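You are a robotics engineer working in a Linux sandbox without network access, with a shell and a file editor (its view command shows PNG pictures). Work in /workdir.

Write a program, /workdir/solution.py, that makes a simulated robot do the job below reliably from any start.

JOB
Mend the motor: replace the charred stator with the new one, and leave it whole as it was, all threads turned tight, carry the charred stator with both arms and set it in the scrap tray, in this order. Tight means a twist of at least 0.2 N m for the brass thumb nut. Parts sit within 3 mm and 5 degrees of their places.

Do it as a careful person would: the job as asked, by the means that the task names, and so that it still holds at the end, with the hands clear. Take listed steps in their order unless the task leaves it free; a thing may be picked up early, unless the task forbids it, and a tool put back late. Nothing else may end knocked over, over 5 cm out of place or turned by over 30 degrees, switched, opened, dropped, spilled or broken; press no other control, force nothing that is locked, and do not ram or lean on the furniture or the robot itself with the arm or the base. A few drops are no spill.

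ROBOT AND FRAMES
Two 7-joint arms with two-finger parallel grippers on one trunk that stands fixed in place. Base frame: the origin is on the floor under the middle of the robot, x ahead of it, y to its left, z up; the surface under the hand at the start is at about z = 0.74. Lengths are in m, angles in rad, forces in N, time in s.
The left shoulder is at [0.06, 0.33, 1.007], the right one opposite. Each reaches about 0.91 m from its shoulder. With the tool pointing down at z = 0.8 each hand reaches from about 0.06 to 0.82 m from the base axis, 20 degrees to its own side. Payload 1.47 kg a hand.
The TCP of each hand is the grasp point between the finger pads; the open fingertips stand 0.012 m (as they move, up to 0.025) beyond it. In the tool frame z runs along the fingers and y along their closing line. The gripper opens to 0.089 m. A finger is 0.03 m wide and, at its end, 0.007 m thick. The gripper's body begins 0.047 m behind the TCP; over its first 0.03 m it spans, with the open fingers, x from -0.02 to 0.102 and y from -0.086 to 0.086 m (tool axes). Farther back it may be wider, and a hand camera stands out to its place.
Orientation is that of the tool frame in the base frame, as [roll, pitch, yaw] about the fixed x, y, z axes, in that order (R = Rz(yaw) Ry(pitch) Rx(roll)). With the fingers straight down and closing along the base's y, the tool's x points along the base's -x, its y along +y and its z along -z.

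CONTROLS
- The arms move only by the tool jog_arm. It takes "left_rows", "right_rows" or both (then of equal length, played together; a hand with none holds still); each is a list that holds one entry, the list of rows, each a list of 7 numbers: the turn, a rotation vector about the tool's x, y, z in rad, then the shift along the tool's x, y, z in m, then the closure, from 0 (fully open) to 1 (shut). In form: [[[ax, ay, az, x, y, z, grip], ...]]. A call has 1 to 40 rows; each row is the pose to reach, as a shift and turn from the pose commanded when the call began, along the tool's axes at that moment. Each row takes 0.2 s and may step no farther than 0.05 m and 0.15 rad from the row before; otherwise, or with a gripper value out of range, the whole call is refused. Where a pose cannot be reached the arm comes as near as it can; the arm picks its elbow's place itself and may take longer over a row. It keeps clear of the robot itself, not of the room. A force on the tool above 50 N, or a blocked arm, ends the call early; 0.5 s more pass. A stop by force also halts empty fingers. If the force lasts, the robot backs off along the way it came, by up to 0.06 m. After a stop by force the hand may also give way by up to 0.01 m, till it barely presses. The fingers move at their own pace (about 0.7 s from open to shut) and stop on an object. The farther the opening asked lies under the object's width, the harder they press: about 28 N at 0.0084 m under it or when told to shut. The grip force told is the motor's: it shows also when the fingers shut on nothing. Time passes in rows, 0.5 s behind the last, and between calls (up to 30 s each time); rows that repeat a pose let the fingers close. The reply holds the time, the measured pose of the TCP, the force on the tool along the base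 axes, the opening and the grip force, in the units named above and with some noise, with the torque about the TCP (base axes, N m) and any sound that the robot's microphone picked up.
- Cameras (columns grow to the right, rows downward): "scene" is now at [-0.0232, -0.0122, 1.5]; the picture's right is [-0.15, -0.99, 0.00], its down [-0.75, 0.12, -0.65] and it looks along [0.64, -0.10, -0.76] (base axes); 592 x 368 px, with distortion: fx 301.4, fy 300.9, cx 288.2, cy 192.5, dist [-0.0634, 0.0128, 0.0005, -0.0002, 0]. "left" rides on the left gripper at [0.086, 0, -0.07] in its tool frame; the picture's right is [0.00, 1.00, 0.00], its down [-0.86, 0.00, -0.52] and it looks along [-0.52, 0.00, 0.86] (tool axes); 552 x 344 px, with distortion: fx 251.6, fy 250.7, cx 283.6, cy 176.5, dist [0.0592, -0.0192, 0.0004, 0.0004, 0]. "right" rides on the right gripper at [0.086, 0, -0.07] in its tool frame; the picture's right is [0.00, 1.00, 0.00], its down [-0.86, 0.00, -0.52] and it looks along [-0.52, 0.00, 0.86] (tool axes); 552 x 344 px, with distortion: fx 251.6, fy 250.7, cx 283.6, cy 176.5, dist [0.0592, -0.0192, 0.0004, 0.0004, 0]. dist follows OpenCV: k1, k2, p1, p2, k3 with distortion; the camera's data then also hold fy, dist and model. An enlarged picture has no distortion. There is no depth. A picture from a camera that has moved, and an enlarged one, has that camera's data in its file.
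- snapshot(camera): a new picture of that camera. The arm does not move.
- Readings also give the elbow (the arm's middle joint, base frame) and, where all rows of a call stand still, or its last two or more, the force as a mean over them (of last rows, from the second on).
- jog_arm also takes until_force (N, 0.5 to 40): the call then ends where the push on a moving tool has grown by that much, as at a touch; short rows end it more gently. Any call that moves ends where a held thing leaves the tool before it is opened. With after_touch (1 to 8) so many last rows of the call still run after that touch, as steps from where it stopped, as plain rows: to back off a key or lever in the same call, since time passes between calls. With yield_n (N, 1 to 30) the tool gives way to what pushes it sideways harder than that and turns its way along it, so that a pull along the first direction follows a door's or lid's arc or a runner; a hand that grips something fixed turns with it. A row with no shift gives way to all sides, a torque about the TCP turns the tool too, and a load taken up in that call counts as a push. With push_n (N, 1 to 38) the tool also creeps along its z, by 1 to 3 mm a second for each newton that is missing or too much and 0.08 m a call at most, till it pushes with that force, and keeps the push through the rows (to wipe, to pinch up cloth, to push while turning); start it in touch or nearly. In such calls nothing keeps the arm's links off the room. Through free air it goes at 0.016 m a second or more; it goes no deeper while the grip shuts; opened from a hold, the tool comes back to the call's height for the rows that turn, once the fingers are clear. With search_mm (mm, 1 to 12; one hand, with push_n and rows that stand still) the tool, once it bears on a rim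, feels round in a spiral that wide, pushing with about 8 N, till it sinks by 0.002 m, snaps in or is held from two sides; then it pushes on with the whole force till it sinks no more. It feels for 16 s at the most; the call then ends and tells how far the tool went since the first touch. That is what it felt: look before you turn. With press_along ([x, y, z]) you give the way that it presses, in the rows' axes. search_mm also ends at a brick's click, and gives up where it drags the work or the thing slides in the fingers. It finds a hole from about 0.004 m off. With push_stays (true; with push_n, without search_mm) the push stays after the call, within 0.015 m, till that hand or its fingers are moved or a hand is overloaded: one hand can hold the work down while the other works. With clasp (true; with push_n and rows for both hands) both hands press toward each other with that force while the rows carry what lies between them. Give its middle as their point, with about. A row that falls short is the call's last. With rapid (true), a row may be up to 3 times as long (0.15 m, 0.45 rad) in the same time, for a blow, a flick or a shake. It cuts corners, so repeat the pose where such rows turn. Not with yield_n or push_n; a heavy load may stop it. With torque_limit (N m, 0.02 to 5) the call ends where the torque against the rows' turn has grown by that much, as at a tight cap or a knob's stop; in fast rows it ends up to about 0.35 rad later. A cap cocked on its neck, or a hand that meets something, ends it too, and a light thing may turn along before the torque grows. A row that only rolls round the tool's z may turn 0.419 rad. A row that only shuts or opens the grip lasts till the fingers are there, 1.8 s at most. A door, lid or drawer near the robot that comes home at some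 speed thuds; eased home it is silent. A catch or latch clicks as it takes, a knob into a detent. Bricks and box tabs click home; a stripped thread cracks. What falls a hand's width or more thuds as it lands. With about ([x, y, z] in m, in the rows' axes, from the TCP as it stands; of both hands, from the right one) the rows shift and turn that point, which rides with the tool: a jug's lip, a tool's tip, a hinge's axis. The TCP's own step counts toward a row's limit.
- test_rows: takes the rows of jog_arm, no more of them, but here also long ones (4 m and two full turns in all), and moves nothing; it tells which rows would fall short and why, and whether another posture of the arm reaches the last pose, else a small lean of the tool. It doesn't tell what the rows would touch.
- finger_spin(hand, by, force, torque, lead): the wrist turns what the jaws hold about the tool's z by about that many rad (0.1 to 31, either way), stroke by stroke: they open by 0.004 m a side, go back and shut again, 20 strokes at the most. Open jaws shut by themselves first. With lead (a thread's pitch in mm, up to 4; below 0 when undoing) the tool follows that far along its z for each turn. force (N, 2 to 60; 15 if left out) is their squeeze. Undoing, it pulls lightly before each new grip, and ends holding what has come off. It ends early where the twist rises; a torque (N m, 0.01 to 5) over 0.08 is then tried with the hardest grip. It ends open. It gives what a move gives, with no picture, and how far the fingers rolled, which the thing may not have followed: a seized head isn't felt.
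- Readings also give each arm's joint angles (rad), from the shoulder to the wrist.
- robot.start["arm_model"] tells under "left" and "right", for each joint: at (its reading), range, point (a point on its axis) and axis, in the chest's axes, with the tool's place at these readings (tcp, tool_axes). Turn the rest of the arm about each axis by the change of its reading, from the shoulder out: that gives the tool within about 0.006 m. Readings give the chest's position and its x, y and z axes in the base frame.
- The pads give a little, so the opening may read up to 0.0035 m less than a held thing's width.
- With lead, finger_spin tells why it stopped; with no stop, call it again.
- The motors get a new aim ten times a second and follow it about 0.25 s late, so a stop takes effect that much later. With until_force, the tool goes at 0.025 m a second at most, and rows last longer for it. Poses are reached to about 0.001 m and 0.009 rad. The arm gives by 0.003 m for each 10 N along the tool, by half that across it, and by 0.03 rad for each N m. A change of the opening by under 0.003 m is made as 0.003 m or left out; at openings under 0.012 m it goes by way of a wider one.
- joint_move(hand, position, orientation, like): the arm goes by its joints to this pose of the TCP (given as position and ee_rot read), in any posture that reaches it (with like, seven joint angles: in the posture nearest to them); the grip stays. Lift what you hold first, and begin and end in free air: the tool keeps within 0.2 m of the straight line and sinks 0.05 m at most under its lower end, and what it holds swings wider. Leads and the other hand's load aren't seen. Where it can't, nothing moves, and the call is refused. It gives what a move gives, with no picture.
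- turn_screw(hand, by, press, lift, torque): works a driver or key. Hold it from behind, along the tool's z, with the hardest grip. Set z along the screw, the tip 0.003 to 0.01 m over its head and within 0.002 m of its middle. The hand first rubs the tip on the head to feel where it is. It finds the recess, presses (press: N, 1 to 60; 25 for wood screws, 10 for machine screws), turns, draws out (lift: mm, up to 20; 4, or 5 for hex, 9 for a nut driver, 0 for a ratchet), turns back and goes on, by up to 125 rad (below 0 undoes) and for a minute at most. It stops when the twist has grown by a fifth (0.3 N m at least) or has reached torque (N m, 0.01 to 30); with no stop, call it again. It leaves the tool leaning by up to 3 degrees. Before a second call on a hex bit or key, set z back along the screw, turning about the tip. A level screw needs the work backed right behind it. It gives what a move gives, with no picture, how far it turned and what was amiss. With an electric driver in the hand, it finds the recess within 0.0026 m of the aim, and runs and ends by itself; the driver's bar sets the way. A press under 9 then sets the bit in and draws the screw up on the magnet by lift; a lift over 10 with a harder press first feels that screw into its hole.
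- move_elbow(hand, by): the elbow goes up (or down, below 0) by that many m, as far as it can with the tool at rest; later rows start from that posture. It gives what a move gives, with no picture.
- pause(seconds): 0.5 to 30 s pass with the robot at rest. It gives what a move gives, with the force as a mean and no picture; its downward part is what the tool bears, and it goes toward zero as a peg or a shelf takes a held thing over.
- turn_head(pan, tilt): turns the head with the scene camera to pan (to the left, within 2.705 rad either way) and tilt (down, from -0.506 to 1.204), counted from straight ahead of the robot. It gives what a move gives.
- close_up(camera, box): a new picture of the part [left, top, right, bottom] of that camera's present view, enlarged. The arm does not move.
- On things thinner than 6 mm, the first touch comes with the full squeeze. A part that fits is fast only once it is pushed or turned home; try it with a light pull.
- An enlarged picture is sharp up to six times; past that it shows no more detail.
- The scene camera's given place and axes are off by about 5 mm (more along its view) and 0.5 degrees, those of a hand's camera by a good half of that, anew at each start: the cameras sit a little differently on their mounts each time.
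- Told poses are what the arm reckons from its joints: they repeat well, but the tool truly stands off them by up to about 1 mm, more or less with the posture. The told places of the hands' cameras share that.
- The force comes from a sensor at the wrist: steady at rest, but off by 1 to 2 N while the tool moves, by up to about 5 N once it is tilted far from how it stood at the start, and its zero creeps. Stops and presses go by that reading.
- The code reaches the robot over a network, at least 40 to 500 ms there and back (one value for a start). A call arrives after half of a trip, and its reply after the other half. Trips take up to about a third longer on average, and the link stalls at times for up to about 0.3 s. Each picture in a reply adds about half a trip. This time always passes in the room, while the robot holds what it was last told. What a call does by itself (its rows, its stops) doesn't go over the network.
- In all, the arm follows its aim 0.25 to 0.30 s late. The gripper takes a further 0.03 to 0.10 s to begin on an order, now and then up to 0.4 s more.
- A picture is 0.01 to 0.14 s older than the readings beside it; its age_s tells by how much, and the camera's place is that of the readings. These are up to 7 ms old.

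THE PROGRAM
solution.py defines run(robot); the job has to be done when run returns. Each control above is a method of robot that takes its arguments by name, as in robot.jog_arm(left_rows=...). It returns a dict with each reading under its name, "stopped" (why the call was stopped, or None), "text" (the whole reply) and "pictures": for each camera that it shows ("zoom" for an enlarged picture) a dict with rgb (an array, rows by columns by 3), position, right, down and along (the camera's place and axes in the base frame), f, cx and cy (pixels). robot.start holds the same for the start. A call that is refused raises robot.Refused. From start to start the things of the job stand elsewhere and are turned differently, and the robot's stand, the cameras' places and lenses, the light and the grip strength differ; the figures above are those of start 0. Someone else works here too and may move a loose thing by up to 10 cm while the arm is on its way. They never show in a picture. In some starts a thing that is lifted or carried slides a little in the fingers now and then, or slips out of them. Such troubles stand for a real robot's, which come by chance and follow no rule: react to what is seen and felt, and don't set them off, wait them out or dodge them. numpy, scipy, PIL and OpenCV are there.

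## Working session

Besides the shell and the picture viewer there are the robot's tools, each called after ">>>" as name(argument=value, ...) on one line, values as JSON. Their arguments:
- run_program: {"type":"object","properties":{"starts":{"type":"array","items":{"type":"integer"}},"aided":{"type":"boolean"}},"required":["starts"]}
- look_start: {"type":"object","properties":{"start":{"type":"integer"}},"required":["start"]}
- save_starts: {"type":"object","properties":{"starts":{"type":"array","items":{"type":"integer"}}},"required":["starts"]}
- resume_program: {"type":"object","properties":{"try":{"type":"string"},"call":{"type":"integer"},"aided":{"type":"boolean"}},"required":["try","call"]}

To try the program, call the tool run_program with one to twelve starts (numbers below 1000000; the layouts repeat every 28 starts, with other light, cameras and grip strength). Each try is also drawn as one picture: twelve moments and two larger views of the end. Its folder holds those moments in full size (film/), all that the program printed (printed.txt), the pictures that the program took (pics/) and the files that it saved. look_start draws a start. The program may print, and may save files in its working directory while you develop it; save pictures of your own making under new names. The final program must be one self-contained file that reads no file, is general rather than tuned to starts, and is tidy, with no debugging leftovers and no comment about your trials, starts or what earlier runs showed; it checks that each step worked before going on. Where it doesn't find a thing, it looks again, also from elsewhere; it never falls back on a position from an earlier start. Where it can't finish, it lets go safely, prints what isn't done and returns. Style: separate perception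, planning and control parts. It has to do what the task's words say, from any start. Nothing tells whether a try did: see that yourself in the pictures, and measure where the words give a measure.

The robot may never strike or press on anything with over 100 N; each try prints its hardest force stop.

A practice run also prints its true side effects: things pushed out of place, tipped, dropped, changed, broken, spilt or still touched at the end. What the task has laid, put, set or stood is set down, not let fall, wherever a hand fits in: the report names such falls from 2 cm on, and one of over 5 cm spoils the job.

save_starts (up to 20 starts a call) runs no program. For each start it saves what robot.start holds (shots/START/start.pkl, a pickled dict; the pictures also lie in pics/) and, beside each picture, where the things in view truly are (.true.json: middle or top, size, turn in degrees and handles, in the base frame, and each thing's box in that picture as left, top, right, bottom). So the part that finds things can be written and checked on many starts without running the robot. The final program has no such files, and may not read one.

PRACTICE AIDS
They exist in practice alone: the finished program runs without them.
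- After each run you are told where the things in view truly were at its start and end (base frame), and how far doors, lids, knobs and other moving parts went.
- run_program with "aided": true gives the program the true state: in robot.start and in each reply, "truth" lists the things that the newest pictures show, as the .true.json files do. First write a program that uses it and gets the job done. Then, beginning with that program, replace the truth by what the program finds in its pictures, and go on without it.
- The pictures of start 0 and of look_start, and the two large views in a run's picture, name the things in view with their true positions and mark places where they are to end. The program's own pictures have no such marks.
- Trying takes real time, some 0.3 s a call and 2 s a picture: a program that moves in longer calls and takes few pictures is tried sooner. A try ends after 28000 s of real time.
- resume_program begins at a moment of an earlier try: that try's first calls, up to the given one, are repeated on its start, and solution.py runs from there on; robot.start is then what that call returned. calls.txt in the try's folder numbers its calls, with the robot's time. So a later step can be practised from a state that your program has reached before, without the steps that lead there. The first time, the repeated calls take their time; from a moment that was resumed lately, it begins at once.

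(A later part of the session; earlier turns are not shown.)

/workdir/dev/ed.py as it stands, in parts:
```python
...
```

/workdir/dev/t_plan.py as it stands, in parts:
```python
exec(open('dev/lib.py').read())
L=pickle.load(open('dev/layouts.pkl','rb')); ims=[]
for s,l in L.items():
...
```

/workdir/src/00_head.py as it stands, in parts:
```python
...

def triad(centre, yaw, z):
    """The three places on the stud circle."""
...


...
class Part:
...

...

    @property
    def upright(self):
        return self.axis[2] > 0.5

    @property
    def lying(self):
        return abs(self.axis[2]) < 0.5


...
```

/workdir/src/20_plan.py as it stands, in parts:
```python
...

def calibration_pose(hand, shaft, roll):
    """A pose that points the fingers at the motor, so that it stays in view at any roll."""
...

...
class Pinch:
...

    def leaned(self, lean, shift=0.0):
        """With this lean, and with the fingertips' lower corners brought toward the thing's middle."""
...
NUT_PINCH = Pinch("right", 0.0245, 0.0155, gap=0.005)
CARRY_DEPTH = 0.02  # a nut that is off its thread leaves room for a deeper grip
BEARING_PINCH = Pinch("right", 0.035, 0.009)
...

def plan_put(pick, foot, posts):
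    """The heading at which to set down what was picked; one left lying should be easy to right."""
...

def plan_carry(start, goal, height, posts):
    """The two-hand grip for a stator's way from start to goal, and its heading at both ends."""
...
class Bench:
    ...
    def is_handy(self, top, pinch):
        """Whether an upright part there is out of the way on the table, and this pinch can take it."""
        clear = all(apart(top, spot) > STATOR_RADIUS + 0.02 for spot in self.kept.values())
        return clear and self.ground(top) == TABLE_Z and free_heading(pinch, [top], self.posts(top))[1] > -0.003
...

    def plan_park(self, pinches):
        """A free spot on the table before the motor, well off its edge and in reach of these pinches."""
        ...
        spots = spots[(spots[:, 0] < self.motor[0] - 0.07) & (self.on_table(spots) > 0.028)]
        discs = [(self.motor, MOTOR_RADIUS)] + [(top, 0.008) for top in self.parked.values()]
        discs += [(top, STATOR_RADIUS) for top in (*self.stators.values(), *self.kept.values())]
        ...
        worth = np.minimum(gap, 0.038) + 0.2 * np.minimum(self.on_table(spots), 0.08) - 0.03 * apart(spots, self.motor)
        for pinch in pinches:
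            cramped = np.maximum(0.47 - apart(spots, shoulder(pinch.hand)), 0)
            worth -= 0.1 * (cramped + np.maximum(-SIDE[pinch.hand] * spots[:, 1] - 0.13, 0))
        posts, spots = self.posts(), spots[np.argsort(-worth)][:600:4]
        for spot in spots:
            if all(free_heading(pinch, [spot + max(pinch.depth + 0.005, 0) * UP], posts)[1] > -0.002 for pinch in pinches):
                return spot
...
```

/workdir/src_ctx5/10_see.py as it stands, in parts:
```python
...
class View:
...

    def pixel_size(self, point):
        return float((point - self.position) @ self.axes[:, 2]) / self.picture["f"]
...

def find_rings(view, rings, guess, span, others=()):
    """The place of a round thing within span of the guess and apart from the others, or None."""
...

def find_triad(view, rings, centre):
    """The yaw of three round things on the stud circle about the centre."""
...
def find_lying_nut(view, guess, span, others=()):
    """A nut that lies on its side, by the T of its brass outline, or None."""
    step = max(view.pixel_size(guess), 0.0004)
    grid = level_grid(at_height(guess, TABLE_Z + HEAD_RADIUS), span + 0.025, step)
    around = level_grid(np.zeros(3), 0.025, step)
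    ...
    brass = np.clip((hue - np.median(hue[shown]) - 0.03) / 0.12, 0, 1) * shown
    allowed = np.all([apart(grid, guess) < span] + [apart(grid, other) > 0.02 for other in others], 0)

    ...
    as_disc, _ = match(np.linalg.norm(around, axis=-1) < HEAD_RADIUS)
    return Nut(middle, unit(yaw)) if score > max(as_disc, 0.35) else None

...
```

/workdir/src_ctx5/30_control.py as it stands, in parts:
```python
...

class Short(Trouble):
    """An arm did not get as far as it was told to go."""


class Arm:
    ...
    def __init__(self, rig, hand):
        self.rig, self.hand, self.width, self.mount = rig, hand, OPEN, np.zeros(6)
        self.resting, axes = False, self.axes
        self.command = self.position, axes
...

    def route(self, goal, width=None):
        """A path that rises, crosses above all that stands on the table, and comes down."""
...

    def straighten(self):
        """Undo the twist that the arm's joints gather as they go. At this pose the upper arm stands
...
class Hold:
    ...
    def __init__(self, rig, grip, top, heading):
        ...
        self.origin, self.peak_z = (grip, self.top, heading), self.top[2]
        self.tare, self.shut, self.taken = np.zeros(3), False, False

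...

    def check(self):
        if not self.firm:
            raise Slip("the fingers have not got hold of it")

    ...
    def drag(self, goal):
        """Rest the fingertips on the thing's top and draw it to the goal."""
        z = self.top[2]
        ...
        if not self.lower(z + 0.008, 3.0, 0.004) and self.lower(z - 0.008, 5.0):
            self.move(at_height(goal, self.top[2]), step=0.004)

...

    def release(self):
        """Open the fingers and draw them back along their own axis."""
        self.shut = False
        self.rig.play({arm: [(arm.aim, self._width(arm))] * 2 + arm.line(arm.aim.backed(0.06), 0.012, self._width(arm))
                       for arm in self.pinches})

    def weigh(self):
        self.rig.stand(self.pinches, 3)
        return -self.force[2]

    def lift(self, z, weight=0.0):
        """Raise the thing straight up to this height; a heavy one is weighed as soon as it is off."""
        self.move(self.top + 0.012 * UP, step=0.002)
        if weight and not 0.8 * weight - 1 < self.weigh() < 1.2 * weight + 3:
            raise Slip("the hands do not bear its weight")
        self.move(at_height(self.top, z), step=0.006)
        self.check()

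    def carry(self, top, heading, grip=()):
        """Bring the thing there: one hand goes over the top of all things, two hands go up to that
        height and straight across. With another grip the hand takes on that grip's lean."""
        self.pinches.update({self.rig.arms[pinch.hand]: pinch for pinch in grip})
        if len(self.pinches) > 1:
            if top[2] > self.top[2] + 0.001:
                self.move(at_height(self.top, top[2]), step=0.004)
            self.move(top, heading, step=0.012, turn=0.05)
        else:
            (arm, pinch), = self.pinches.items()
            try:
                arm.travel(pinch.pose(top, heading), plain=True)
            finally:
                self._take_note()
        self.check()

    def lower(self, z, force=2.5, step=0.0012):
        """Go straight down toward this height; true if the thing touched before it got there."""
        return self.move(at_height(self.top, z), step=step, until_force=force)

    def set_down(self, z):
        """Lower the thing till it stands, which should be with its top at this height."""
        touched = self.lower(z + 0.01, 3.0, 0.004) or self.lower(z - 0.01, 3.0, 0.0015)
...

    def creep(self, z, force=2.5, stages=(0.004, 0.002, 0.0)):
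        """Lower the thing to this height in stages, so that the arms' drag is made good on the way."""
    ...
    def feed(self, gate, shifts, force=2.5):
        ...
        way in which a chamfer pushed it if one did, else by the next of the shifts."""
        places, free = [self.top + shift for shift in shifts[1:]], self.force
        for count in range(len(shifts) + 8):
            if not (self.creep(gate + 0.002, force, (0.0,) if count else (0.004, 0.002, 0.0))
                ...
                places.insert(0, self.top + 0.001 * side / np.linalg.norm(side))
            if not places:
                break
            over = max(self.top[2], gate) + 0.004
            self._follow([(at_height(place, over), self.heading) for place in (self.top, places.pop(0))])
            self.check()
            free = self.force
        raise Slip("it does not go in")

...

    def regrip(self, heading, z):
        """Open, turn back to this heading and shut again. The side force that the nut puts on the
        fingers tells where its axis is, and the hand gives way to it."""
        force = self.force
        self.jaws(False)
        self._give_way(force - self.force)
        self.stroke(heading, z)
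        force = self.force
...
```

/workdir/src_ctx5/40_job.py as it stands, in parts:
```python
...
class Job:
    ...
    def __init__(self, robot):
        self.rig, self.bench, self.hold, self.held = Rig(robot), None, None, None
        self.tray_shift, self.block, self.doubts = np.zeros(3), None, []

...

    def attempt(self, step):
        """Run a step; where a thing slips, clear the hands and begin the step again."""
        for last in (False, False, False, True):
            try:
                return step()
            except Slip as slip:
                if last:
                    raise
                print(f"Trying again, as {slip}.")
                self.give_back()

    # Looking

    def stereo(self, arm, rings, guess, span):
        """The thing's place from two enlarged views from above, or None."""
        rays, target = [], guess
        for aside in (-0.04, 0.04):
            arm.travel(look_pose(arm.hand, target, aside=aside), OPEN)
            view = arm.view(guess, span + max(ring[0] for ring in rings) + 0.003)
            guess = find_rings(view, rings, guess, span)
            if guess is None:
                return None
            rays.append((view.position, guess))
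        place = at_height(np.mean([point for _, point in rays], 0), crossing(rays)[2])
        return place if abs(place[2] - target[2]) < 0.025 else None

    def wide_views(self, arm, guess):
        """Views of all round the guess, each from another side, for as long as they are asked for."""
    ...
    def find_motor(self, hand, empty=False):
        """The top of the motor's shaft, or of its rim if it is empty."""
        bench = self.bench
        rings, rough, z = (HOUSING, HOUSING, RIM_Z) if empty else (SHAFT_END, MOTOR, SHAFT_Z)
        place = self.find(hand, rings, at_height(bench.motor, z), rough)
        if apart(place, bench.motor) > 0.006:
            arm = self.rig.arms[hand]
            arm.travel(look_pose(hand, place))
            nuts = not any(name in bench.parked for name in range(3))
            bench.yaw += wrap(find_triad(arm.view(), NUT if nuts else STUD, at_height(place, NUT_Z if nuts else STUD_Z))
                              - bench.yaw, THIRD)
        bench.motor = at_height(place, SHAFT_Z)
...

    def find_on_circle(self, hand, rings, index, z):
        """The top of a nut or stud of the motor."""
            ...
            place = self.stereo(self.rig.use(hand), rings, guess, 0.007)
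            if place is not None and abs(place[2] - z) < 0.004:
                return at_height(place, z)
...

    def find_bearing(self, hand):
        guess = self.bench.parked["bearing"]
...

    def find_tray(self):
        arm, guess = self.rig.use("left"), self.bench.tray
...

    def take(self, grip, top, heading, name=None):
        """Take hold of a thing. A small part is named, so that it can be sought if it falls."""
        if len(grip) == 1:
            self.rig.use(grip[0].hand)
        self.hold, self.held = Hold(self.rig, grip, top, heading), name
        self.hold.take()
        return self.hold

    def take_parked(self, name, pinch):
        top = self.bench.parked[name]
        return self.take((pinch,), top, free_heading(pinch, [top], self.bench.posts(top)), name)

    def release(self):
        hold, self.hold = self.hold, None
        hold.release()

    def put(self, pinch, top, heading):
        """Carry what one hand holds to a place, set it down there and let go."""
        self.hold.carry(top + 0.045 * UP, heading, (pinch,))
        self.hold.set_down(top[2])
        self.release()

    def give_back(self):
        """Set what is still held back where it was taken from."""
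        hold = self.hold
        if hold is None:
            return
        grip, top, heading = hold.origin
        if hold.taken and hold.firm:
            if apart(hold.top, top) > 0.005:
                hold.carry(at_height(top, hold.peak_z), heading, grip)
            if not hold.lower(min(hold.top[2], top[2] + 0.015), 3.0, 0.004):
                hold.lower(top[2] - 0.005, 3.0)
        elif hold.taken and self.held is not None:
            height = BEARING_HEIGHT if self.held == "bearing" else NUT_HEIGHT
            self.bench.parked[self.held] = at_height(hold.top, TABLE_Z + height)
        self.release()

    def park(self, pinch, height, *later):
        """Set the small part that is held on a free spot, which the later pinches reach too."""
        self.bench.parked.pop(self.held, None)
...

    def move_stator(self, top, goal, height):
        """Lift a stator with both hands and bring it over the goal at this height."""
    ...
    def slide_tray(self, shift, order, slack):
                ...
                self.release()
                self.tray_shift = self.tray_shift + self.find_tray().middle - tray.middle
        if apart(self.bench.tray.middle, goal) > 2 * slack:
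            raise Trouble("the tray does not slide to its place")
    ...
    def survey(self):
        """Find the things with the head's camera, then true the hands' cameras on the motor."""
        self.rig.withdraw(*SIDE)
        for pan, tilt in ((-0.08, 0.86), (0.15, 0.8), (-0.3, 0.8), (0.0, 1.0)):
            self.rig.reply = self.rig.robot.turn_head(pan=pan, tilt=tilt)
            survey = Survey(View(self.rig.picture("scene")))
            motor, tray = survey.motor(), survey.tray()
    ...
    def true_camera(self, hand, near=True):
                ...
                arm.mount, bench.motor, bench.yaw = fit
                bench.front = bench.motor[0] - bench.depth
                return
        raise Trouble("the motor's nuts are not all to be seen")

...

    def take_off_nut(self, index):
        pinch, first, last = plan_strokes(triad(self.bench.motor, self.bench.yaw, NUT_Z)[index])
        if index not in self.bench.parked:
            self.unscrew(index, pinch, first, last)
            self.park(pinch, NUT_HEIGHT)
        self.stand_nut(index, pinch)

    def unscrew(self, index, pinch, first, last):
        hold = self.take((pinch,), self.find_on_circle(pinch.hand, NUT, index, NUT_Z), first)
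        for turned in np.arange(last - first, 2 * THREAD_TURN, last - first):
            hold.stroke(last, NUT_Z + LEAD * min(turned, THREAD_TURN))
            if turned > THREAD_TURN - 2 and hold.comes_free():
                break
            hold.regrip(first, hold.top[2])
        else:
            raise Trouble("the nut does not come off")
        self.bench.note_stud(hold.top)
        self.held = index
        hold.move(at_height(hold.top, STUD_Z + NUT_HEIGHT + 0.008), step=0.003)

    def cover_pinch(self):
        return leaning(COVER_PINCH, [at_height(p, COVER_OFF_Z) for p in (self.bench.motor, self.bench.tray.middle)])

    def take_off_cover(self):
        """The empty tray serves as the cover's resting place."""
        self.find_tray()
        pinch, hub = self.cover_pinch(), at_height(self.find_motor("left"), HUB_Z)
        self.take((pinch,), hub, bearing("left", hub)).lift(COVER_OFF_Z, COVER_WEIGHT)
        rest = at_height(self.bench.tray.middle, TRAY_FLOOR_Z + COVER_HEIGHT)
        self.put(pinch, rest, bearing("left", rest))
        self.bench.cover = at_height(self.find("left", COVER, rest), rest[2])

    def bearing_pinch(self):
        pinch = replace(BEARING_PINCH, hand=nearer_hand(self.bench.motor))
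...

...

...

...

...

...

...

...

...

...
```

```bash
cd /workdir && cat > /tmp/e2.py <<'E'
exec(open('dev/ed.py').read())
edit('src/20_plan.py',[
("CARRY_DEPTH = 0.02  # a nut that is off its thread leaves room for a deeper grip","CARRY_DEPTH = 0.0195  # a nut that is nearly off its thread leaves room for a deeper grip"),
("    def leaned(self, lean, shift=0.0):",'''    def low_over(self, ground):
        """The top that brings the fingertips just over this point."""
        return ground + (self.depth + 0.005) * UP

    def leaned(self, lean, shift=0.0):'''),
("[spot + max(pinch.depth + 0.005, 0) * UP]","[pinch.low_over(spot)]"),
(("def plan_put(","def plan_carry"),'''def plan_put(pinch, axis, present, foot, posts):
    """The heading at which to set a part down, near the present one. A part that is left lying
    should be easy to right."""
    def worth(heading):
        part = Part(foot, Rotation.from_rotvec(heading * UP).apply(axis))
        later = [merit((p.pinch,), [foot], p.heading, posts) for p in righting_picks(part)] if part.lying else [0]
        return merit((pinch,), [pinch.low_over(foot)], heading, posts) + max(later) - 2e-4 * abs(heading - present)

    return max(all_headings(pinch.hand, foot), key=worth)


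'''),
])
edit('src/10_see.py',[
("    def pixel_size(self, point):",'''    def cast(self, point, z):
        """The point of this height that the given one hides, or is hidden by."""
        return self.position + (point - self.position) * (z - self.position[2]) / (point[2] - self.position[2])

    def pixel_size(self, point):'''),
(("def find_rings(view","def find_triad"),'''def find_rings(view, rings, guess, span, others=(), rival=None):
    """The place of a round thing within span of the guess and apart from the others, or None.
    It is None too if the rival's rings fit better."""
    if not view.shows(guess, -150):
        return None
    radii = [ring[0] for ring in rings]
    step = max(0.7 * view.pixel_size(guess), min(max(radii) / 30, 0.0004), min(radii) / 60)
    grid = level_grid(guess, span, step)
    scores = ring_scores(view, rings, grid, step)
    for other in others:
        scores[apart(grid, view.cast(other, guess[2])) < 0.02] = 0
    best, least = peak(scores), max(LEAST_SCORE, ring_scores(view, rival, grid, step).max() if rival else 0)
    return fit_rings(view, rings, grid[best]) if scores[best] > least else None


'''),
('''    """A nut that lies on its side, by the T of its brass outline, or None."""
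    step = max(view.pixel_size(guess), 0.0004)
    grid = level_grid(at_height(guess, TABLE_Z + HEAD_RADIUS), span + 0.025, step)''',
'''    """A nut that lies on its side on the level of the guess, by the T of its brass outline, or None."""
    step, z = max(view.pixel_size(guess), 0.0004), guess[2] + HEAD_RADIUS
    grid = level_grid(at_height(guess, z), span + 0.025, step)'''),
("[apart(grid, other) > 0.02 for other in others], 0)","[apart(grid, view.cast(other, z)) > 0.022 for other in others], 0)"),
("return Nut(middle, unit(yaw)) if","return Part(at_height(middle, guess[2]), unit(yaw)) if"),
])
edit('src/30_control.py',[
('''class Short(Trouble):
    """An arm did not get as far as it was told to go."""
''','''class Short(Trouble):
    """An arm did not get as far as it was told to go."""
'''),
("self.rig, self.hand, self.width, self.mount = rig, hand, OPEN, np.zeros(6)\n",
 "self.rig, self.hand, self.width = rig, hand, OPEN\n        self.mount, self.height_error = np.zeros(6), 0.0  # of its camera, and of the heights that it sees\n"),
(("    def route(self, goal","    def straighten"),'''    def high_way(self, goal):
        """The poses over this one and over the goal between which the hand clears all on the table."""
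        height = min(max(self.aim.position[2], goal.position[2]), TRAVEL_Z)
        if apart(self.aim.position, goal.position) > 0.1 or np.abs(goal.angles - self.aim.angles).max() > 0.2 \\
                or height < TRAVEL_Z - 0.04:
            height = TRAVEL_Z
        return [pose.shifted(max(height - pose.position[2], 0) * UP) for pose in (self.aim, goal)]

    def route(self, goal, width=None, way=None):
        """A path to the goal along this way, or else along the high one."""
        way, path = way or self.high_way(goal), []
        for start, end in zip([self.aim] + way, way + [goal]):
            if np.any(start.position != end.position) or end is goal or np.any(start.angles != end.angles):
                path += self.line(end, 0.03, width, start)
        return [(within_reach(self.hand, pose), opening) for pose, opening in path]

    def go(self, goal, width=None, way=None):
        path = self.route(goal, width, way)
        self.rig.play({self: path + path[-1:]})

    def travel(self, goal, width=None, plain=False, way=None):
        """Go to a pose. If the arm falls short, or ends up twisted where it should be plain, it is
        straightened and goes again."""
        if self.resting:
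            self.straighten()
        try:
            self.go(goal, width, way)
            joints = self.read("joint angles")
            if not plain or (abs(joints[2]) < 1.6 and abs(joints[4]) < 2.2):
                return
        except Short:
            pass
        self.straighten()
        self.go(goal, width)

'''),
("self.tare, self.shut, self.taken = np.zeros(3), False, False","self.tare, self.weight, self.shut, self.taken = np.zeros(3), 0.0, False, False"),
(("    @property\n    def firm","    def check(self)"),'''    @property
    def grips(self):
        """For each hand, whether its opening says that the thing is between the fingers."""
        return [self.shut and abs(arm.read("gripper_width") - pinch.width) < 0.0045 for arm, pinch in self.pinches.items()]

'''),
("        if not self.firm:\n","        if not all(self.grips):\n"),
('"""Rest the fingertips on the thing\'s top and draw it to the goal."""','"""Press the fingertips on the thing\'s top and draw it to the goal."""'),
("self.move(at_height(goal, self.top[2]), step=0.004)","self._follow([(self.top, self.heading)] * 5, push_n=6)\n            self.move(at_height(goal, self.top[2]), step=0.004, push_n=6)"),
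(("    def release(self):","    def creep"),'''    def release(self):
        """Open the fingers and draw them back along their own axis."""
        self.shut = False
        with suppress(Slip):
            self.rig.play({arm: [(arm.aim, self._width(arm))] * 2 for arm in self.pinches})
        self.rig.play({arm: arm.line(arm.aim.backed(0.06), 0.012, self._width(arm)) for arm in self.pinches})

    def weigh(self):
        self.rig.stand(self.pinches, 3)
        self.weight = -self.force[2]
        return self.weight

    def lift(self, z, weight=0.0):
        """Raise the thing straight up to this height; a heavy one is weighed as soon as it is off."""
        self.move(self.top + 0.012 * UP, step=0.002)
        if weight and not 0.8 * weight - 1 < self.weigh() < 1.2 * weight + 3:
            raise Slip("the hands do not bear its weight")
        self.move(at_height(self.top, z), step=0.006)
        self.check()

    def carry(self, top, heading, grip=(), posts=None):
        """Bring the thing there. Two hands go up to that height and straight across; one hand goes
        low among the posts if they are given. With another grip the hand takes on that grip's lean."""
        self.pinches.update({self.rig.arms[pinch.hand]: pinch for pinch in grip})
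        if len(self.pinches) > 1:
            if top[2] > self.top[2] + 0.001:
                self.move(at_height(self.top, top[2]), step=0.004)
            self.move(top, heading, step=0.012, turn=0.05)
            self.weigh()
        else:
            (arm, pinch), = self.pinches.items()
            goal = pinch.pose(top, heading)
            try:
                arm.travel(goal, plain=True, way=None if posts is None else low_way(arm.aim, goal, posts))
            finally:
                self._take_note()
        self.check()

    def lower(self, z, force=2.5, step=0.0012):
        """Go straight down toward this height; true if the thing touched before it got there. Two
        hands pass the load back and forth, so they go step by step and feel the sum of their forces."""
        if len(self.pinches) == 1:
            return self.move(at_height(self.top, z), step=step, until_force=force)
        while self.top[2] > z + 0.0001:
            self.move(at_height(self.top, max(self.top[2] - max(step, 0.0015), z)))
            if self.weight + self.force[2] > 0.7 * force:
                return True
        return False

    def set_down(self, z, slack=0.022):
        """Lower the thing till it stands, which should be with its top near this height."""
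        touched = self.lower(z + 0.012, 3.0, 0.004) or self.lower(z - 0.012, 3.0, 0.0015)
        if not touched or self.top[2] > z + slack:
            raise Slip("it does not stand where it should")

    def gauge(self, z):
        """Touch down beside the hole, where the thing stops with its top at this height, to learn
        how far it has slid down in the fingers."""
        middle = at_height(self.top, z + 0.007)
        self.move(self.top + 0.003 * unit(self.heading + np.pi / 2))
        if (self.lower(z + 0.004, 2.0, 0.002) or self.lower(z - 0.004, 2.0)) and self.top[2] > z + 0.0015:
            self.pinches = {arm: replace(pinch, depth=pinch.depth + z - self.top[2]) for arm, pinch in self.pinches.items()}
            self._take_note()
        self._follow([(at_height(self.top, middle[2]), self.heading)] * 2 + [(middle, self.heading)])

'''),
('''        places, free = [self.top + shift for shift in shifts[1:]], self.force
''','''        middle, places, free = self.top, [self.top + shift for shift in shifts[1:]], self.force
'''),
('''            if not places:
                break
            over = max(self.top[2], gate) + 0.004
            self._follow([(at_height(place, over), self.heading) for place in (self.top, places.pop(0))])
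            self.check()
            free = self.force
''','''            over, place = max(self.top[2], gate) + 0.004, places.pop(0) if places else middle
            self._follow([(at_height(point, over), self.heading) for point in (self.top, place)])
            self.check()
            if place is middle:
                break
            free = self.force
'''),
('''    def regrip(self, heading, z):
        """Open, turn back to this heading and shut again. The side force that the nut puts on the
        fingers tells where its axis is, and the hand gives way to it."""
        force = self.force
        self.jaws(False)
        self._give_way(force - self.force)
''','''    def regrip(self, pinch, heading, z):
        """Open, turn back to this heading and shut again in this pinch. The side force that the nut
        puts on the fingers tells where its axis is, and the hand gives way to it."""
        force = self.force
        self.jaws(False)
        self._give_way(force - self.force)
        self.pinches[self.rig.arms[pinch.hand]] = pinch
'''),
])
edit('src/40_job.py',[
("self.tray_shift, self.block, self.doubts = np.zeros(3), None, []","self.tray_shift, self.block, self.failed_picks, self.doubts = np.zeros(3), None, [], []"),
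(("    def attempt(self, step):","    def wide_views"),'''    def attempt(self, step):
        """Run a step; where a thing slips or an arm falls short, clear the hands and begin again."""
        for tries_left in range(7, -1, -1):
            try:
                return step()
            except (Slip, Short) as trouble:
                if not tries_left:
                    raise
                print(f"Trying again, as {trouble}.")
                self.give_back()

    # Looking

    def stereo(self, arm, rings, guess, span, rival=None):
        """The thing's place from two enlarged views from above, or None."""
        rays, target = [], guess
        for aside in (-0.04, 0.04):
            arm.travel(look_pose(arm.hand, target, aside=aside), OPEN)
            view = arm.view(guess, span + max(ring[0] for ring in rings) + 0.003)
            guess = find_rings(view, rings, guess, span, rival=rival)
            if guess is None:
                return None
            rays.append((view.position, guess))
        place = at_height(np.mean([point for _, point in rays], 0), crossing(rays)[2] - arm.height_error)
        return place if abs(place[2] - target[2]) < 0.025 else None

'''),
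("            nuts = not any(name in bench.parked for name in range(3))\n","            nuts = not bench.off\n"),
("if place is not None and abs(place[2] - z) < 0.004:","if place is not None and -0.004 < place[2] - z < slack:"),
("def find_on_circle(self, hand, rings, index, z):","def find_on_circle(self, hand, rings, index, z, slack=0.004):"),
(("    def find_bearing(self","    def find_tray(self)"),'''    def find_part(self, hand, name):
        """A loose nut or the bearing. One that fell or was moved may lie on the motor, and a nut may
        stand on its head or lie on its side."""
        arm, bench = self.rig.use(hand), self.bench
        guess, height = bench.parked[name], height_of(name)
        kinds = [(BEARING, None, UP)] if name == "bearing" else [(NUT, UPTURNED_NUT, UP), (UPTURNED_NUT, NUT, -UP)]
        others = [top for other, top in bench.parked.items() if other != name]
        others += [top for top in bench.studs() if top[2] > STUD_Z] + [bench.motor] * (name != "bearing")

        def standing(seen, rings, rival, axis):
            top = None if seen is None else self.stereo(arm, rings, seen, 0.014, rival)
            if top is not None and all(apart(top, other) > 0.015 for other in others):
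                foot, ground = top - height * UP, bench.ground(top)
                if -0.007 < foot[2] - ground < (0.007 if ground == TABLE_Z else 0.016):
                    return Part(at_height(foot, ground) if foot[2] < ground + 0.004 else foot, axis)

        def lying(seen):
            if seen is not None and abs(bench.ground(seen.foot) - seen.foot[2]) < 0.012:
                foot = at_height(seen.foot, bench.ground(seen.foot))
                arm.travel(look_pose(hand, foot))
                return find_lying_nut(arm.view(foot + HEAD_RADIUS * UP, 0.04), foot, 0.012)

        def looks():
            yield standing(at_height(guess, bench.ground(guess) + height), *kinds[0])
            for middle in search_places(guess, bench.motor):
                arm.travel(look_pose(hand, middle, 0.04), OPEN)
                view = arm.view()
                for z in (TABLE_Z, bench.ground(bench.motor) - 0.003):
                    for kind in kinds:
                        yield standing(find_rings(view, kind[0], at_height(middle, z + height), SEARCH, others), *kind)
                    if name != "bearing":
                        yield lying(find_lying_nut(view, at_height(middle, z), SEARCH, others))

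        part = next(filter(None, looks()), None)
        if part is None:
            raise Trouble("a loose part is nowhere to be seen")
        bench.parked[name] = part.foot + height * UP
        return part

'''),
(("    def take(self, grip","    def move_stator"),'''    def take(self, grip, top, heading, name=None):
        """Take hold of a thing. A loose small part is named, so that it can be sought if it falls."""
        if len(grip) == 1:
            self.rig.use(grip[0].hand)
        self.hold, self.held = Hold(self.rig, grip, top, heading), name
        self.hold.take()
        self.bench.parked.pop(name, None)
        return self.hold

    def came_off(self, name):
        self.held = name
        self.bench.off.add(name)

    def went_on(self):
        self.bench.off.remove(self.held)
        self.held = None

    def carry(self, top, heading, grip=()):
        self.hold.carry(top, heading, grip, None if self.held is None else self.bench.posts())

    def release(self):
        hold, self.hold = self.hold, None
        if hold.taken and self.held is not None:
            self.bench.parked[self.held] = at_height(hold.top, TABLE_Z + height_of(self.held))
        hold.release()

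    def let_down(self):
        """Lower what is held onto whatever lies under it, and let go."""
        for _ in range(3):
            with suppress(Slip, Short):
                if self.hold.taken and any(self.hold.grips):
                    self.hold.lower(self.hold.top[2] - 0.22, 3.0, 0.0025)
                break
        self.release()

    def give_back(self):
        """Clear the hands: a small part goes on the table, a large one back where it came from."""
        hold = self.hold
        if hold is None:
            return
        grip, top, heading = hold.origin
        with suppress(Slip, Short):
            if hold.taken and all(hold.grips) and hold.peak_z > top[2] + 0.01:
                if self.held is not None:
                    return self.park(*hold.pinches.values())
                if apart(hold.top, top) > 0.005:
                    self.carry(at_height(top, hold.peak_z), heading, grip)
        if self.hold is not None:
            self.let_down()

    def pinch_for(self, name):
        """The pinch that carries a nut or the bearing from the motor and back."""
        if name != "bearing":
            return replace(plan_strokes(self.bench.studs()[name])[0], depth=CARRY_DEPTH)
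        pinch = replace(BEARING_PINCH, hand=nearer_hand(self.bench.motor))
        return leaning(pinch, [at_height(self.bench.motor, BEARING_OFF_Z)])

    def park(self, pinch, axis=UP):
        """Set the small part that is held on a free spot of the table, with the hand in this pinch."""
        spot = self.bench.plan_park((pinch, self.pinch_for(self.held)))
        top = pinch.low_over(spot)
        self.carry(top + 0.035 * UP, plan_put(pinch, axis, self.hold.heading, spot, self.bench.posts()), (pinch,))
        self.hold.set_down(top[2], 0.04)
        self.release()

    def ready(self, name):
        """Find a loose part, and see to it that it stands upright where its pinch can take it."""
        bench, pinch = self.bench, self.pinch_for(name)
        for _ in range(7):
            part = self.find_part(pinch.hand, name)
            if part.upright and bench.is_handy(bench.parked[name], pinch):
                return
            pick = plan_pick(name, part, bench.posts(bench.parked[name]), self.failed_picks)
            self.failed_picks.append(pick)
            self.take((pick.pinch,), part.foot, pick.heading, name)
            self.failed_picks.clear()
            self.park(pick.after, pick.axis)
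        raise Trouble("a loose part does not stay upright")

    def fetch(self, name):
        """Take a loose part in the pinch that fits it on the motor."""
        self.ready(name)
        pinch, top = self.pinch_for(name), self.bench.parked[name]
        return self.take((pinch,), top, free_heading(pinch, [top], self.bench.posts(top))[0], name)

    def seat(self, z):
        """Push the held part the last way home, and let go."""
        with suppress(Slip):
            self.hold.feed(z + 0.0075, spiral(0.0008, 1), 4.0)
        self.hold.lower(z - 0.004, 4.0)
        self.release()

'''),
('''                bench.front = bench.motor[0] - bench.depth
''','''                bench.front = bench.motor[0] - bench.depth
                arm.height_error = self.find(hand, SHAFT_END, bench.motor, MOTOR)[2] - SHAFT_Z
'''),
(("    def take_off_nut(self","    def cover_pinch"),'''    def take_off_nut(self, index):
        if index not in self.bench.off:
            self.unscrew(index)
            self.park(self.pinch_for(index))
        self.ready(index)

    def unscrew(self, index):
        pinch, first, last = plan_strokes(self.bench.studs()[index])
        hold = self.take((pinch,), self.find_on_circle(pinch.hand, NUT, index, NUT_Z, 0.01), first)
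        for turned in np.arange(last - first, 2 * THREAD_TURN, last - first):
            hold.stroke(last, NUT_Z + LEAD * min(turned, THREAD_TURN))
            if turned > THREAD_TURN - 2 and hold.comes_free():
                break
            hold.regrip(replace(pinch, depth=CARRY_DEPTH) if turned > THREAD_TURN - 7 else pinch, first, hold.top[2])
        else:
            raise Trouble("the nut does not come off")
        self.bench.note_stud(hold.top)
        self.came_off(index)
        hold.move(at_height(hold.top, STUD_Z + NUT_HEIGHT + 0.008), step=0.003)

'''),
(("        self.put(pinch, rest, bearing","    def take_out_stator"),'''        self.carry(rest + 0.055 * UP, bearing("left", rest))
        self.hold.set_down(rest[2])
        self.release()
        self.bench.off.add("cover")
        self.bench.cover = at_height(self.find("left", COVER, rest), rest[2])

    def take_off_bearing(self):
        pinch = self.pinch_for("bearing")
        if "bearing" not in self.bench.off:
            top = at_height(self.find_motor(pinch.hand), BEARING_Z)
            self.take((pinch,), top, bearing(pinch.hand, top)).lift(BEARING_OFF_Z)
            self.came_off("bearing")
            self.park(pinch)
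        self.ready("bearing")

'''),
('''        spot = self.bench.kept["charred"]
''','''        for name in list(self.bench.parked):
            self.ready(name)
        spot = self.bench.kept["charred"]
'''),
('''        hold.feed(SHAFT_Z + 0.0075, spiral(0.001, 1), 4.0)
        hold.lower(SHAFT_Z - 0.005, 4.0)
        self.release()
''','''        self.seat(SHAFT_Z)
'''),
(("    def fit_bearing(self","    def turn_of_cover"),'''    def fit_bearing(self):
        hand = self.pinch_for("bearing").hand
        shaft = self.find_motor(hand)
        hold = self.fetch("bearing")
        self.carry(at_height(shaft, BEARING_OFF_Z), bearing(hand, shaft))
        hold.feed(SHAFT_Z + BEARING_HEIGHT, spiral(0.0009, 3), 2.0)
        self.went_on()
        self.seat(BEARING_Z)

'''),
("        hold.carry(at_height(shaft, COVER_OFF_Z), ahead)\n","        self.carry(at_height(shaft, COVER_OFF_Z), ahead)\n"),
('''        hold.feed(HUB_Z + 0.0075, spiral(0.0008, 2), 4.0)
        hold.lower(HUB_Z - 0.004, 4.0)
        self.release()
''','''        self.seat(HUB_Z)
        bench.cover = None
        bench.off.remove("cover")
'''),
(("    def fit_nut(self","        twist = 0.0"),'''    def start_nut(self, index, heading):
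        """Bring a loose nut onto its stud, down to where the thread begins."""
        stud = self.find_on_circle(self.pinch_for(index).hand, STUD, index, STUD_Z)
        hold = self.fetch(index)
        self.carry(at_height(stud, NUT_OFF_Z), heading)
        hold.gauge(STUD_Z + NUT_HEIGHT)
        hold.feed(STUD_Z + NUT_HEIGHT, spiral(0.0011, 3), 2.0)
        hold.lower(NUT_Z + 0.003)
        self.went_on()

    def fit_nut(self, index):
        pinch, last, first = plan_strokes(self.bench.studs()[index])
        middle = (first + last) / 2
        if index in self.bench.off:
            self.start_nut(index, middle)
        else:
            self.take((pinch,), self.find_on_circle(pinch.hand, NUT, index, NUT_Z, 0.01), middle)
        hold, turned, caught = self.hold, 0.0, False
        hold.regrip(pinch, min(first, middle + 0.85), NUT_LOOSE_Z)
        hold.stroke(max(last, middle - 0.85), NUT_LOOSE_Z - 0.0015)
        for _ in range(int(2.5 * THREAD_TURN / (first - last))):
            hold.regrip(pinch, first, NUT_Z + LEAD * max(THREAD_TURN - turned, 0))
            turned += first - last
            hold.stroke(last, NUT_Z + LEAD * max(THREAD_TURN - turned, 0))
            if not caught and turned > 8:
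                caught = not hold.comes_free()
                if not caught:
                    hold.lower(NUT_Z + 0.003, 4.0)
                    turned = 0.0
            if turned > THREAD_TURN + 1:
                break
'''),
("hold.regrip(min(first, middle + 0.85), NUT_Z)","hold.regrip(pinch, min(first, middle + 0.85), NUT_Z)"),
("hold.regrip(middle + 0.5, NUT_Z)","hold.regrip(pinch, middle + 0.5, NUT_Z)"),
('''            headings = bearing("right", block) + np.linspace(-2.4, 2.4, 33)
            heading, _ = best_heading((BLOCK_PINCH,), [block, home], headings, self.bench.posts())
            self.hold = Hold(self.rig, (BLOCK_PINCH,), block, heading)
''','''            heading, _ = free_heading(BLOCK_PINCH, [block, home], self.bench.posts(block))
            self.hold, self.held = Hold(self.rig, (BLOCK_PINCH,), block, heading), None
'''),
(("        if self.hold is not None:\n            if self.hold.shut:","        self.rig.withdraw(*SIDE)\n\n\ndef run"),'''        if self.hold is not None:
            self.let_down()
'''),
])
edit('src/20_plan.py',[
("def calibration_pose(",'''def search_places(guess, motor):
    """Points of the table to look down on for a lost part: where it was, then all round there."""
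    middle = at_height(guess, TABLE_Z)
    around = [middle + distance * unit(angle) for distance in (0.1, 0.2) for angle in np.arange(6) * np.pi / 3]
    return [middle] + [place for place in around if -0.22 < place[0] - motor[0] < 0.08]


def calibration_pose('''),
])
edit('src/00_head.py',[
("def triad(centre",'''def height_of(name):
    """Of a small part; the nuts go by the numbers of their studs."""
    return BEARING_HEIGHT if name == "bearing" else NUT_HEIGHT


def triad(centre'''),
])
E
python3 /tmp/e2.py && ./mk.sh && grep -n "firm\|self.put\|find_nut\|stand_nut\|bearing_pinch\|find_bearing\|STEM_PINCH\|room(" src/*.py
```

```text
2005 solution.py
src/40_job.py:21:                + [("set the charred stator in the tray", self.scrap), ("put things back", self.put_back)])
src/40_job.py:306:    def make_room(self):
```

```bash
cd /workdir && cat > /tmp/e3.py <<'E'
exec(open('dev/ed.py').read())
edit('src/20_plan.py',[("clear = all(apart(top, spot) > STATOR_RADIUS + 0.02 for","clear = all(apart(top, spot) > STATOR_RADIUS + 0.019 for")])
edit('src/40_job.py',[
('''        for _ in range(7):
            part = self.find_part(pinch.hand, name)
            if part.upright and bench.is_handy(bench.parked[name], pinch):''','''        for count in range(7):
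            part = self.find_part(pinch.hand, name)
            if part.upright and (count > 3 or bench.is_handy(bench.parked[name], pinch)):'''),
(("    def seat(self, z):","    def move_stator"),'''    def seat(self, rings, z):
        """Push the held part the last way home and let go. If it stopped short of its seat it may
        only have slid in the fingers, so then its height is looked at."""
        hold = self.hold
        with suppress(Slip):
            hold.feed(z + 0.0075, spiral(0.0008, 1), 4.0)
        home = False
        with suppress(Slip):
            home = hold.lower(z - 0.004, 4.0) and hold.top[2] < z + 0.003 and all(hold.grips)
        self.release()
        if not home and self.find(hold.hand, rings, at_height(hold.top, z))[2] > z + 0.0035:
            raise Trouble("it does not go home")

'''),
(("    def take_off_cover(self","    def take_off_bearing"),'''    def take_off_cover(self):
        """The empty tray serves as the cover's resting place."""
        bench = self.bench
        if "cover" not in bench.off:
            rest = at_height(self.find_tray().middle, TRAY_FLOOR_Z + COVER_HEIGHT)
            hub = at_height(self.find_motor("left"), HUB_Z)
            hold = self.take((self.cover_pinch(),), hub, bearing("left", hub))
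            hold.lift(COVER_OFF_Z, COVER_WEIGHT)
            self.carry(rest + 0.055 * UP, bearing("left", rest))
            hold.set_down(rest[2])
            bench.cover = rest
            bench.off.add("cover")
            self.release()
        self.find_cover()

'''),
("    def find_part(self",'''    def find_cover(self):
        self.bench.cover = at_height(self.find("left", COVER, self.bench.cover), self.bench.cover[2])
        return self.bench.cover

    def find_part(self'''),
('''        hub = bench.cover = at_height(self.find("left", COVER, bench.cover), bench.cover[2])
''','''        hub = self.find_cover()
'''),
(("    def take_out_stator(self","    def stage_stator"),'''    def take_out_stator(self):
        bench = self.bench
        if "charred" not in bench.stators:
            for name in list(bench.parked):
                self.ready(name)
            hold = self.move_stator(at_height(self.find_motor("right"), SHAFT_Z), bench.kept["charred"], OVER_MOTOR_Z)
            hold.set_down(STAND_Z)
            bench.stators["charred"] = bench.kept["charred"]
            self.release()

'''),
(("    def fit_stator(self","    def turn_of_cover"),'''    def fit_stator(self):
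        bench = self.bench
        if "new" in bench.stators:
            seat = at_height(self.find_motor("right", empty=True), SHAFT_Z)
            hold = self.move_stator(self.stage_stator(), seat, OVER_MOTOR_Z)
            hold.feed(SHAFT_Z + 0.026, spiral(0.002, 2), 3.0)
            hold.feed(SHAFT_Z + 0.016, spiral(0.0012, 3), 3.0)
            bench.kept["new"] = bench.stators.pop("new")
            self.seat(SHAFT_END, SHAFT_Z)

    def fit_bearing(self):
        if "bearing" in self.bench.off:
            hand = self.pinch_for("bearing").hand
            shaft = self.find_motor(hand)
            hold = self.fetch("bearing")
            self.carry(at_height(shaft, BEARING_OFF_Z), bearing(hand, shaft))
            hold.feed(SHAFT_Z + BEARING_HEIGHT, spiral(0.0009, 3), 2.0)
            self.went_on()
            self.seat(BEARING, BEARING_Z)

'''),
('''        arm, bench = self.rig.use("left"), self.bench
        shaft = self.find_motor("left")
''','''        arm, bench = self.rig.use("left"), self.bench
        if "cover" not in bench.off:
            return
        shaft = self.find_motor("left")
'''),
(("        self.seat(HUB_Z)\n","    def start_nut"),'''        bench.cover = None
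        bench.off.remove("cover")
        self.seat(COVER, HUB_Z)

'''),
(("        self.find_tray()\n        legs, _","        if self.find_tray().distance"),'''        bench = self.bench
        if self.find_tray().distance(self.find_stator("charred")) > 0:
            legs, _ = bench.plan_tray()
            self.slide_tray(legs @ bench.tray.axes, (0, 1), 0.006)
            place = scrap_place(bench.tray)
            self.move_stator(bench.stators["charred"], place, OVER_TRAY_Z).set_down(SCRAP_Z)
            bench.stators["charred"] = place
            self.release()
'''),
])
E
python3 /tmp/e3.py && cat > dev/t_pick.py <<'E'
exec(open('dev/lib.py').read())
L=pickle.load(open('dev/layouts.pkl','rb')); ims=[]; rng=np.random.default_rng(1)
class J: pinch_for=Job.pinch_for
stats=[]
for s,l in L.items():
    t0=time.time()
    m=np.r_[l['m'][:2],SHAFT_Z]; n=np.r_[l['n'][:2],0.874]; tr=Tray(np.r_[l['t'][:2],TABLE_Z],wrap(np.radians(l['t'][2]),np.pi/2))
    b=Bench(m,n,tr,0.195); j=J(); j.bench=b
    legs,P=b.plan_tray(); b.tray=tr.slid(legs); b.kept['charred']=P
    S=b.plan_stage(); b.kept['new']=S
    for k in (0,1,2,'bearing'):
        if k=='bearing': b.off.add('cover')
        b.off.add(k); p=j.pinch_for(k); b.parked[k]=b.plan_park((p,))+height_of(k)*UP
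    S2=b.plan_stage()
    b.stators={'charred':P}; b.off-={'cover','bearing'}
    hs=[b.is_handy(t,j.pinch_for(k)) for k,t in b.parked.items()]; park=dict(b.parked); del b.parked['bearing']
    res=[]
    for t in range(4):   # a fallen nut 2
        b.parked.pop(2,None)
        while True:
            f=at_height(park[2]+rng.uniform(-.09,.09,3),TABLE_Z)
            if b.on_table(f)>.012 and apart(f,m)>.098+.015 and apart(f,P)>.092 and all(apart(f,q)>.03 for q in b.parked.values()): break
        part=Part(f,-UP if t==0 else unit(rng.uniform(0,6.28))); seq=''
        for it in range(4):
            pk=plan_pick(2,part,b.posts(),[]); mt=merit((pk.pinch,),[part.foot],pk.heading,b.posts())
            spot=b.plan_park((pk.after,j.pinch_for(2))); h=plan_put(pk.after,pk.axis,pk.heading,spot,b.posts())
            mp=merit((pk.after,),[pk.after.low_over(spot)],h,b.posts())
            seq+=('A' if pk.pinch.lean>.9 else 'B' if pk.pinch.lean<0 else 'c')+(f'!{mt*1e3:.0f}' if mt<-.002 else '')+(f'?{mp*1e3:.0f}' if mp<-.002 else '')
            part=Part(spot,Rotation.from_rotvec(h*UP).apply(pk.axis))
            if part.upright: break
        res.append(seq)
    print(s,''.join('ny'[int(h)] for h in hs),'%.0f'%(1e3*apart(S,S2)),'edge',[int(b.on_table(t)*1e3) for t in park.values()],res,'%.0fs'%(time.time()-t0))
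    im=np.full((130,330,3),255,np.uint8); px=lambda p:(int(180-(p[1]-m[1])*330),int(55-(p[0]-m[0])*330))
    cv2.line(im,(0,px([m[0]-0.195,0])[1]),(330,px([m[0]-0.195,0])[1]),(0,0,0))
    for c,r,col in [(m,0.098,(0,0,150)),(n,0.076,(150,150,150)),(S2,0.076,(0,150,0)),(P,0.076,(0,0,0))]+[(v,0.0175 if k=='bearing' else 0.012,(0,150,200)) for k,v in park.items()]: cv2.circle(im,px(c),int(r*330),col)
    cv2.polylines(im,[np.array([px(b.tray.middle+np.array(q)@b.tray.axes*0.11) for q in ((1,1),(1,-1),(-1,-1),(-1,1))])],True,(200,0,0))
    cv2.putText(im,str(s),(300,20),0,0.5,(0,0,0)); ims.append(im)
sheet(ims,4)
E
timeout 560 python3 dev/t_pick.py
```

```text
0 yyyy 0 edge [115, 80, 120, 60] ['AA', 'B', 'A', 'A'] 2s
1 yyyy 0 edge [85, 75, 120, 60] ['A?-5c?-17A', 'c?-5A', 'c?-5A', 'B'] 3s
2 yyyy 0 edge [85, 85, 120, 80] ['A?-28ccc', 'cccc', 'c?-24ccc', 'c!-18?-11ccc'] 5s
3 yyyy 5 edge [79, 59, 79, 84] ['AB', 'c!-5B', 'cB', 'A'] 3s
4 yyyy 0 edge [85, 85, 120, 80] ['A?-34B', 'c!-9?-3B', 'c?-3A', 'A'] 3s
5 yyyy 0 edge [80, 105, 115, 70] ['A?-14B!-3', 'cB', 'cB!-3', 'cB'] 3s
6 yyyy 0 edge [85, 120, 95, 110] ['A?-5B', 'A', 'A', 'c?-4B!-3'] 2s
7 yyyy 0 edge [84, 59, 69, 99] ['AB', 'cB', 'A', 'cB'] 2s
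8 yyyy 0 edge [85, 60, 75, 80] ['A?-3cA', 'cA', 'cB', 'cA'] 3s
9 yyyy 0 edge [79, 59, 79, 39] ['AB', 'A', 'B', 'A'] 2s
10 yyyy 0 edge [114, 79, 64, 59] ['A?-19A', 'cB', 'cA', 'c?-6A'] 3s
11 yyyy 0 edge [115, 75, 65, 70] ['A?-6B!-3', 'c?-10B', 'cA', 'B'] 2s
12 yyyn 0 edge [85, 115, 80, 120] ['A?-19cA', 'cA', 'B!-4', 'A'] 2s
13 yyyy 0 edge [85, 85, 120, 110] ['A!-3?-6cA!-3', 'B!-3', 'c?-14ccA!-3', 'c?-5ccc'] 4s
14 yyyy 0 edge [115, 80, 80, 80] ['A?-45B', 'A', 'A', 'A!-4'] 2s
15 yyyy 0 edge [114, 79, 74, 120] ['A?-15A!-2', 'c!-10A', 'cA!-2', 'cA'] 3s
16 yyyy 0 edge [84, 59, 64, 79] ['A?-31A', 'B', 'A', 'cB'] 2s
17 yyyy 0 edge [79, 59, 120, 79] ['AB', 'cB', 'A', 'A'] 2s
18 yyyy 0 edge [84, 120, 74, 59] ['A?-46B', 'A', 'A', 'cB'] 2s
19 yyyn 0 edge [100, 70, 60, 49] ['cA?-45B!-6', 'c?-4B!-2', 'c?-4B!-2', 'c?-5B!-6'] 3s
20 yyyy 0 edge [115, 80, 120, 75] ['AcA', 'c!-6B', 'A', 'c!-10?-4A!-2'] 3s
21 yyyy 0 edge [84, 59, 64, 79] ['A?-28A', 'A', 'B!-25', 'A'] 2s
22 yyyn 0 edge [85, 85, 110, 120] ['A?-5c?-3cc', 'cA', 'A', 'A'] 3s
23 yyyy 0 edge [114, 74, 74, 79] ['cA?-31A', 'c?-4A', 'c?-4A', 'cB'] 4s
24 yyyy 18 edge [64, 114, 59, 79] ['cA!-3?-39B!-5', 'cccc', 'c?-9B', 'c!-3?-2B'] 4s
25 yyyy 0 edge [115, 85, 120, 80] ['A?-9cA', 'B', 'A!-3', 'c?-4A'] 3s
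26 yyyy 0 edge [85, 120, 80, 120] ['A?-47B', 'A', 'A', 'A'] 2s
27 yyyy 0 edge [85, 115, 80, 120] ['A?-11c?-8B', 'cA', 'cA', 'c?-5c?-9A'] 4s
```

```bash
cd /workdir && cat > /tmp/e4.py <<'E'
exec(open('dev/ed.py').read())
edit('src/20_plan.py',[
(("def plan_put(","def plan_carry"),'''def plan_put(pinch, axis, present, foot, posts):
    """The heading at which to set a part down, near the present one, and its merit. A part that is
    left lying should be easy to right."""
    def worth(heading):
        now = merit((pinch,), [pinch.low_over(foot)], heading, posts) - 2e-4 * abs(heading - present)
        part = Part(foot, Rotation.from_rotvec(heading * UP).apply(axis))
        if not part.lying:
            return now
        return now + max(merit((pick.pinch,), [foot], pick.heading, posts) for pick in righting_picks(part))

    heading = max(all_headings(pinch.hand, foot)[::2], key=worth)
    return heading, worth(heading)


'''),
(("    def plan_park(self","        discs = [(self.motor, MOTOR_RADIUS)] + [(top, 0.008)"),'''    def plan_park(self, pinch, axis, present, later):
        """A free spot on the table before the motor, well off its edge, and the heading at which
        this pinch sets a part down there. The later pinch has to be able to take it again."""
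        spots = level_grid(at_height(self.motor, TABLE_Z), 0.34, 0.005).reshape(-1, 3)
        spots = spots[(spots[:, 0] < self.motor[0] - 0.07) & (self.on_table(spots) > 0.028)]
'''),
("        for pinch in pinches:\n            cramped = np.maximum(0.47 - apart(spots, shoulder(pinch.hand)), 0)\n            worth -= 0.1 * (cramped + np.maximum(-SIDE[pinch.hand] * spots[:, 1] - 0.13, 0))\n",
 "        for hand in {pinch.hand, later.hand}:\n            cramped = np.maximum(0.47 - apart(spots, shoulder(hand)), 0)\n            worth -= 0.1 * (cramped + np.maximum(-SIDE[hand] * spots[:, 1] - 0.13, 0))\n        worth -= gap < 0.025\n"),
])
s=open('src/20_plan.py').read()
i=s.index('        posts, spots = self.posts(), spots[np')
s=s[:i]+'''        posts, plans = self.posts(), []
        while worth.max() > -0.5 or not plans:
            spot = spots[np.argmax(worth)]
            heading, put = plan_put(pinch, axis, present, spot, posts)
            take = free_heading(later, [later.low_over(spot)], posts)[1] if axis[2] > 0.5 else 0.0
            plans.append((min(put, take), spot, heading))
            if min(put, take) > -0.0015:
                break
            worth -= apart(spots, spot) < 0.016
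        return max(plans, key=lambda plan: plan[0])[1:]
'''
open('src/20_plan.py','w').write(s)
edit('src/40_job.py',[
('''        spot = self.bench.plan_park((pinch, self.pinch_for(self.held)))
        top = pinch.low_over(spot)
        self.carry(top + 0.035 * UP, plan_put(pinch, axis, self.hold.heading, spot, self.bench.posts()), (pinch,))
''','''        spot, heading = self.bench.plan_park(pinch, axis, self.hold.heading, self.pinch_for(self.held))
        top = pinch.low_over(spot)
        self.carry(top + 0.035 * UP, heading, (pinch,))
'''),
])
edit('dev/t_pick.py',[("b.plan_park((p,))+","b.plan_park(p,UP,bearing(p.hand,m),p)[0]+"),("spot=b.plan_park((pk.after,j.pinch_for(2))); h=plan_put(pk.after,pk.axis,pk.heading,spot,b.posts())","spot,h=b.plan_park(pk.after,pk.axis,pk.heading,j.pinch_for(2))"),
("'edge',[int(b.on_table(t)*1e3) for t in park.values()],res","' '.join(res)")])
E
python3 /tmp/e4.py && timeout 560 python3 dev/t_pick.py | paste - - 
```

```text
0 yyyy 0 AB cB B cA 3s	1 yyyy 0 cAB cA cA cA 3s
2 yyyy 0 cccc cB B c!-23A 4s	3 yyyy 5 AB B A A 2s
4 yyyy 0 AB cB A A!-6 4s	5 yyyy 0 AB cB cB cA 4s
6 yyyy 0 cA!-2A c!-5A cB cA 4s	7 yyyy 0 AB c!-24A A cA 3s
8 yyyy 0 AB c!-3A A A 2s	9 yyyy 0 AB B A A 2s
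10 yyyy 0 AA cB c!-7A cA 5s	11 yyyy 0 A!-10B A A c!-8B 4s
12 yyyn 0 AB cA B cB 3s	13 yyyy 0 cA!-3B cB cB!-2 c!-5B 4s
14 yyyy 0 AB A cA cB 3s	15 yyyy 0 AA A A A 3s
16 yyyy 0 AA B A!-2 A 3s	17 yyyy 0 AB c!-13B cB A 2s
18 yyyy 0 AB cB cB A 4s	19 yyyy 0 AB cA A cB 3s
20 yyyy 0 AB B B cB 2s	21 yyyy 0 AA A B cB 3s
22 yyyy 0 cAB cB cB cB 5s	23 yyyy 0 AB cA cB cB 4s
24 yyyy 18 cAB cB!-2 c!-19A A 3s	25 yyyn 0 AB B A cA 2s
26 yyyy 0 AB A cA A 2s	27 yyyy 0 cAB B!-3 cB cB 4s
```

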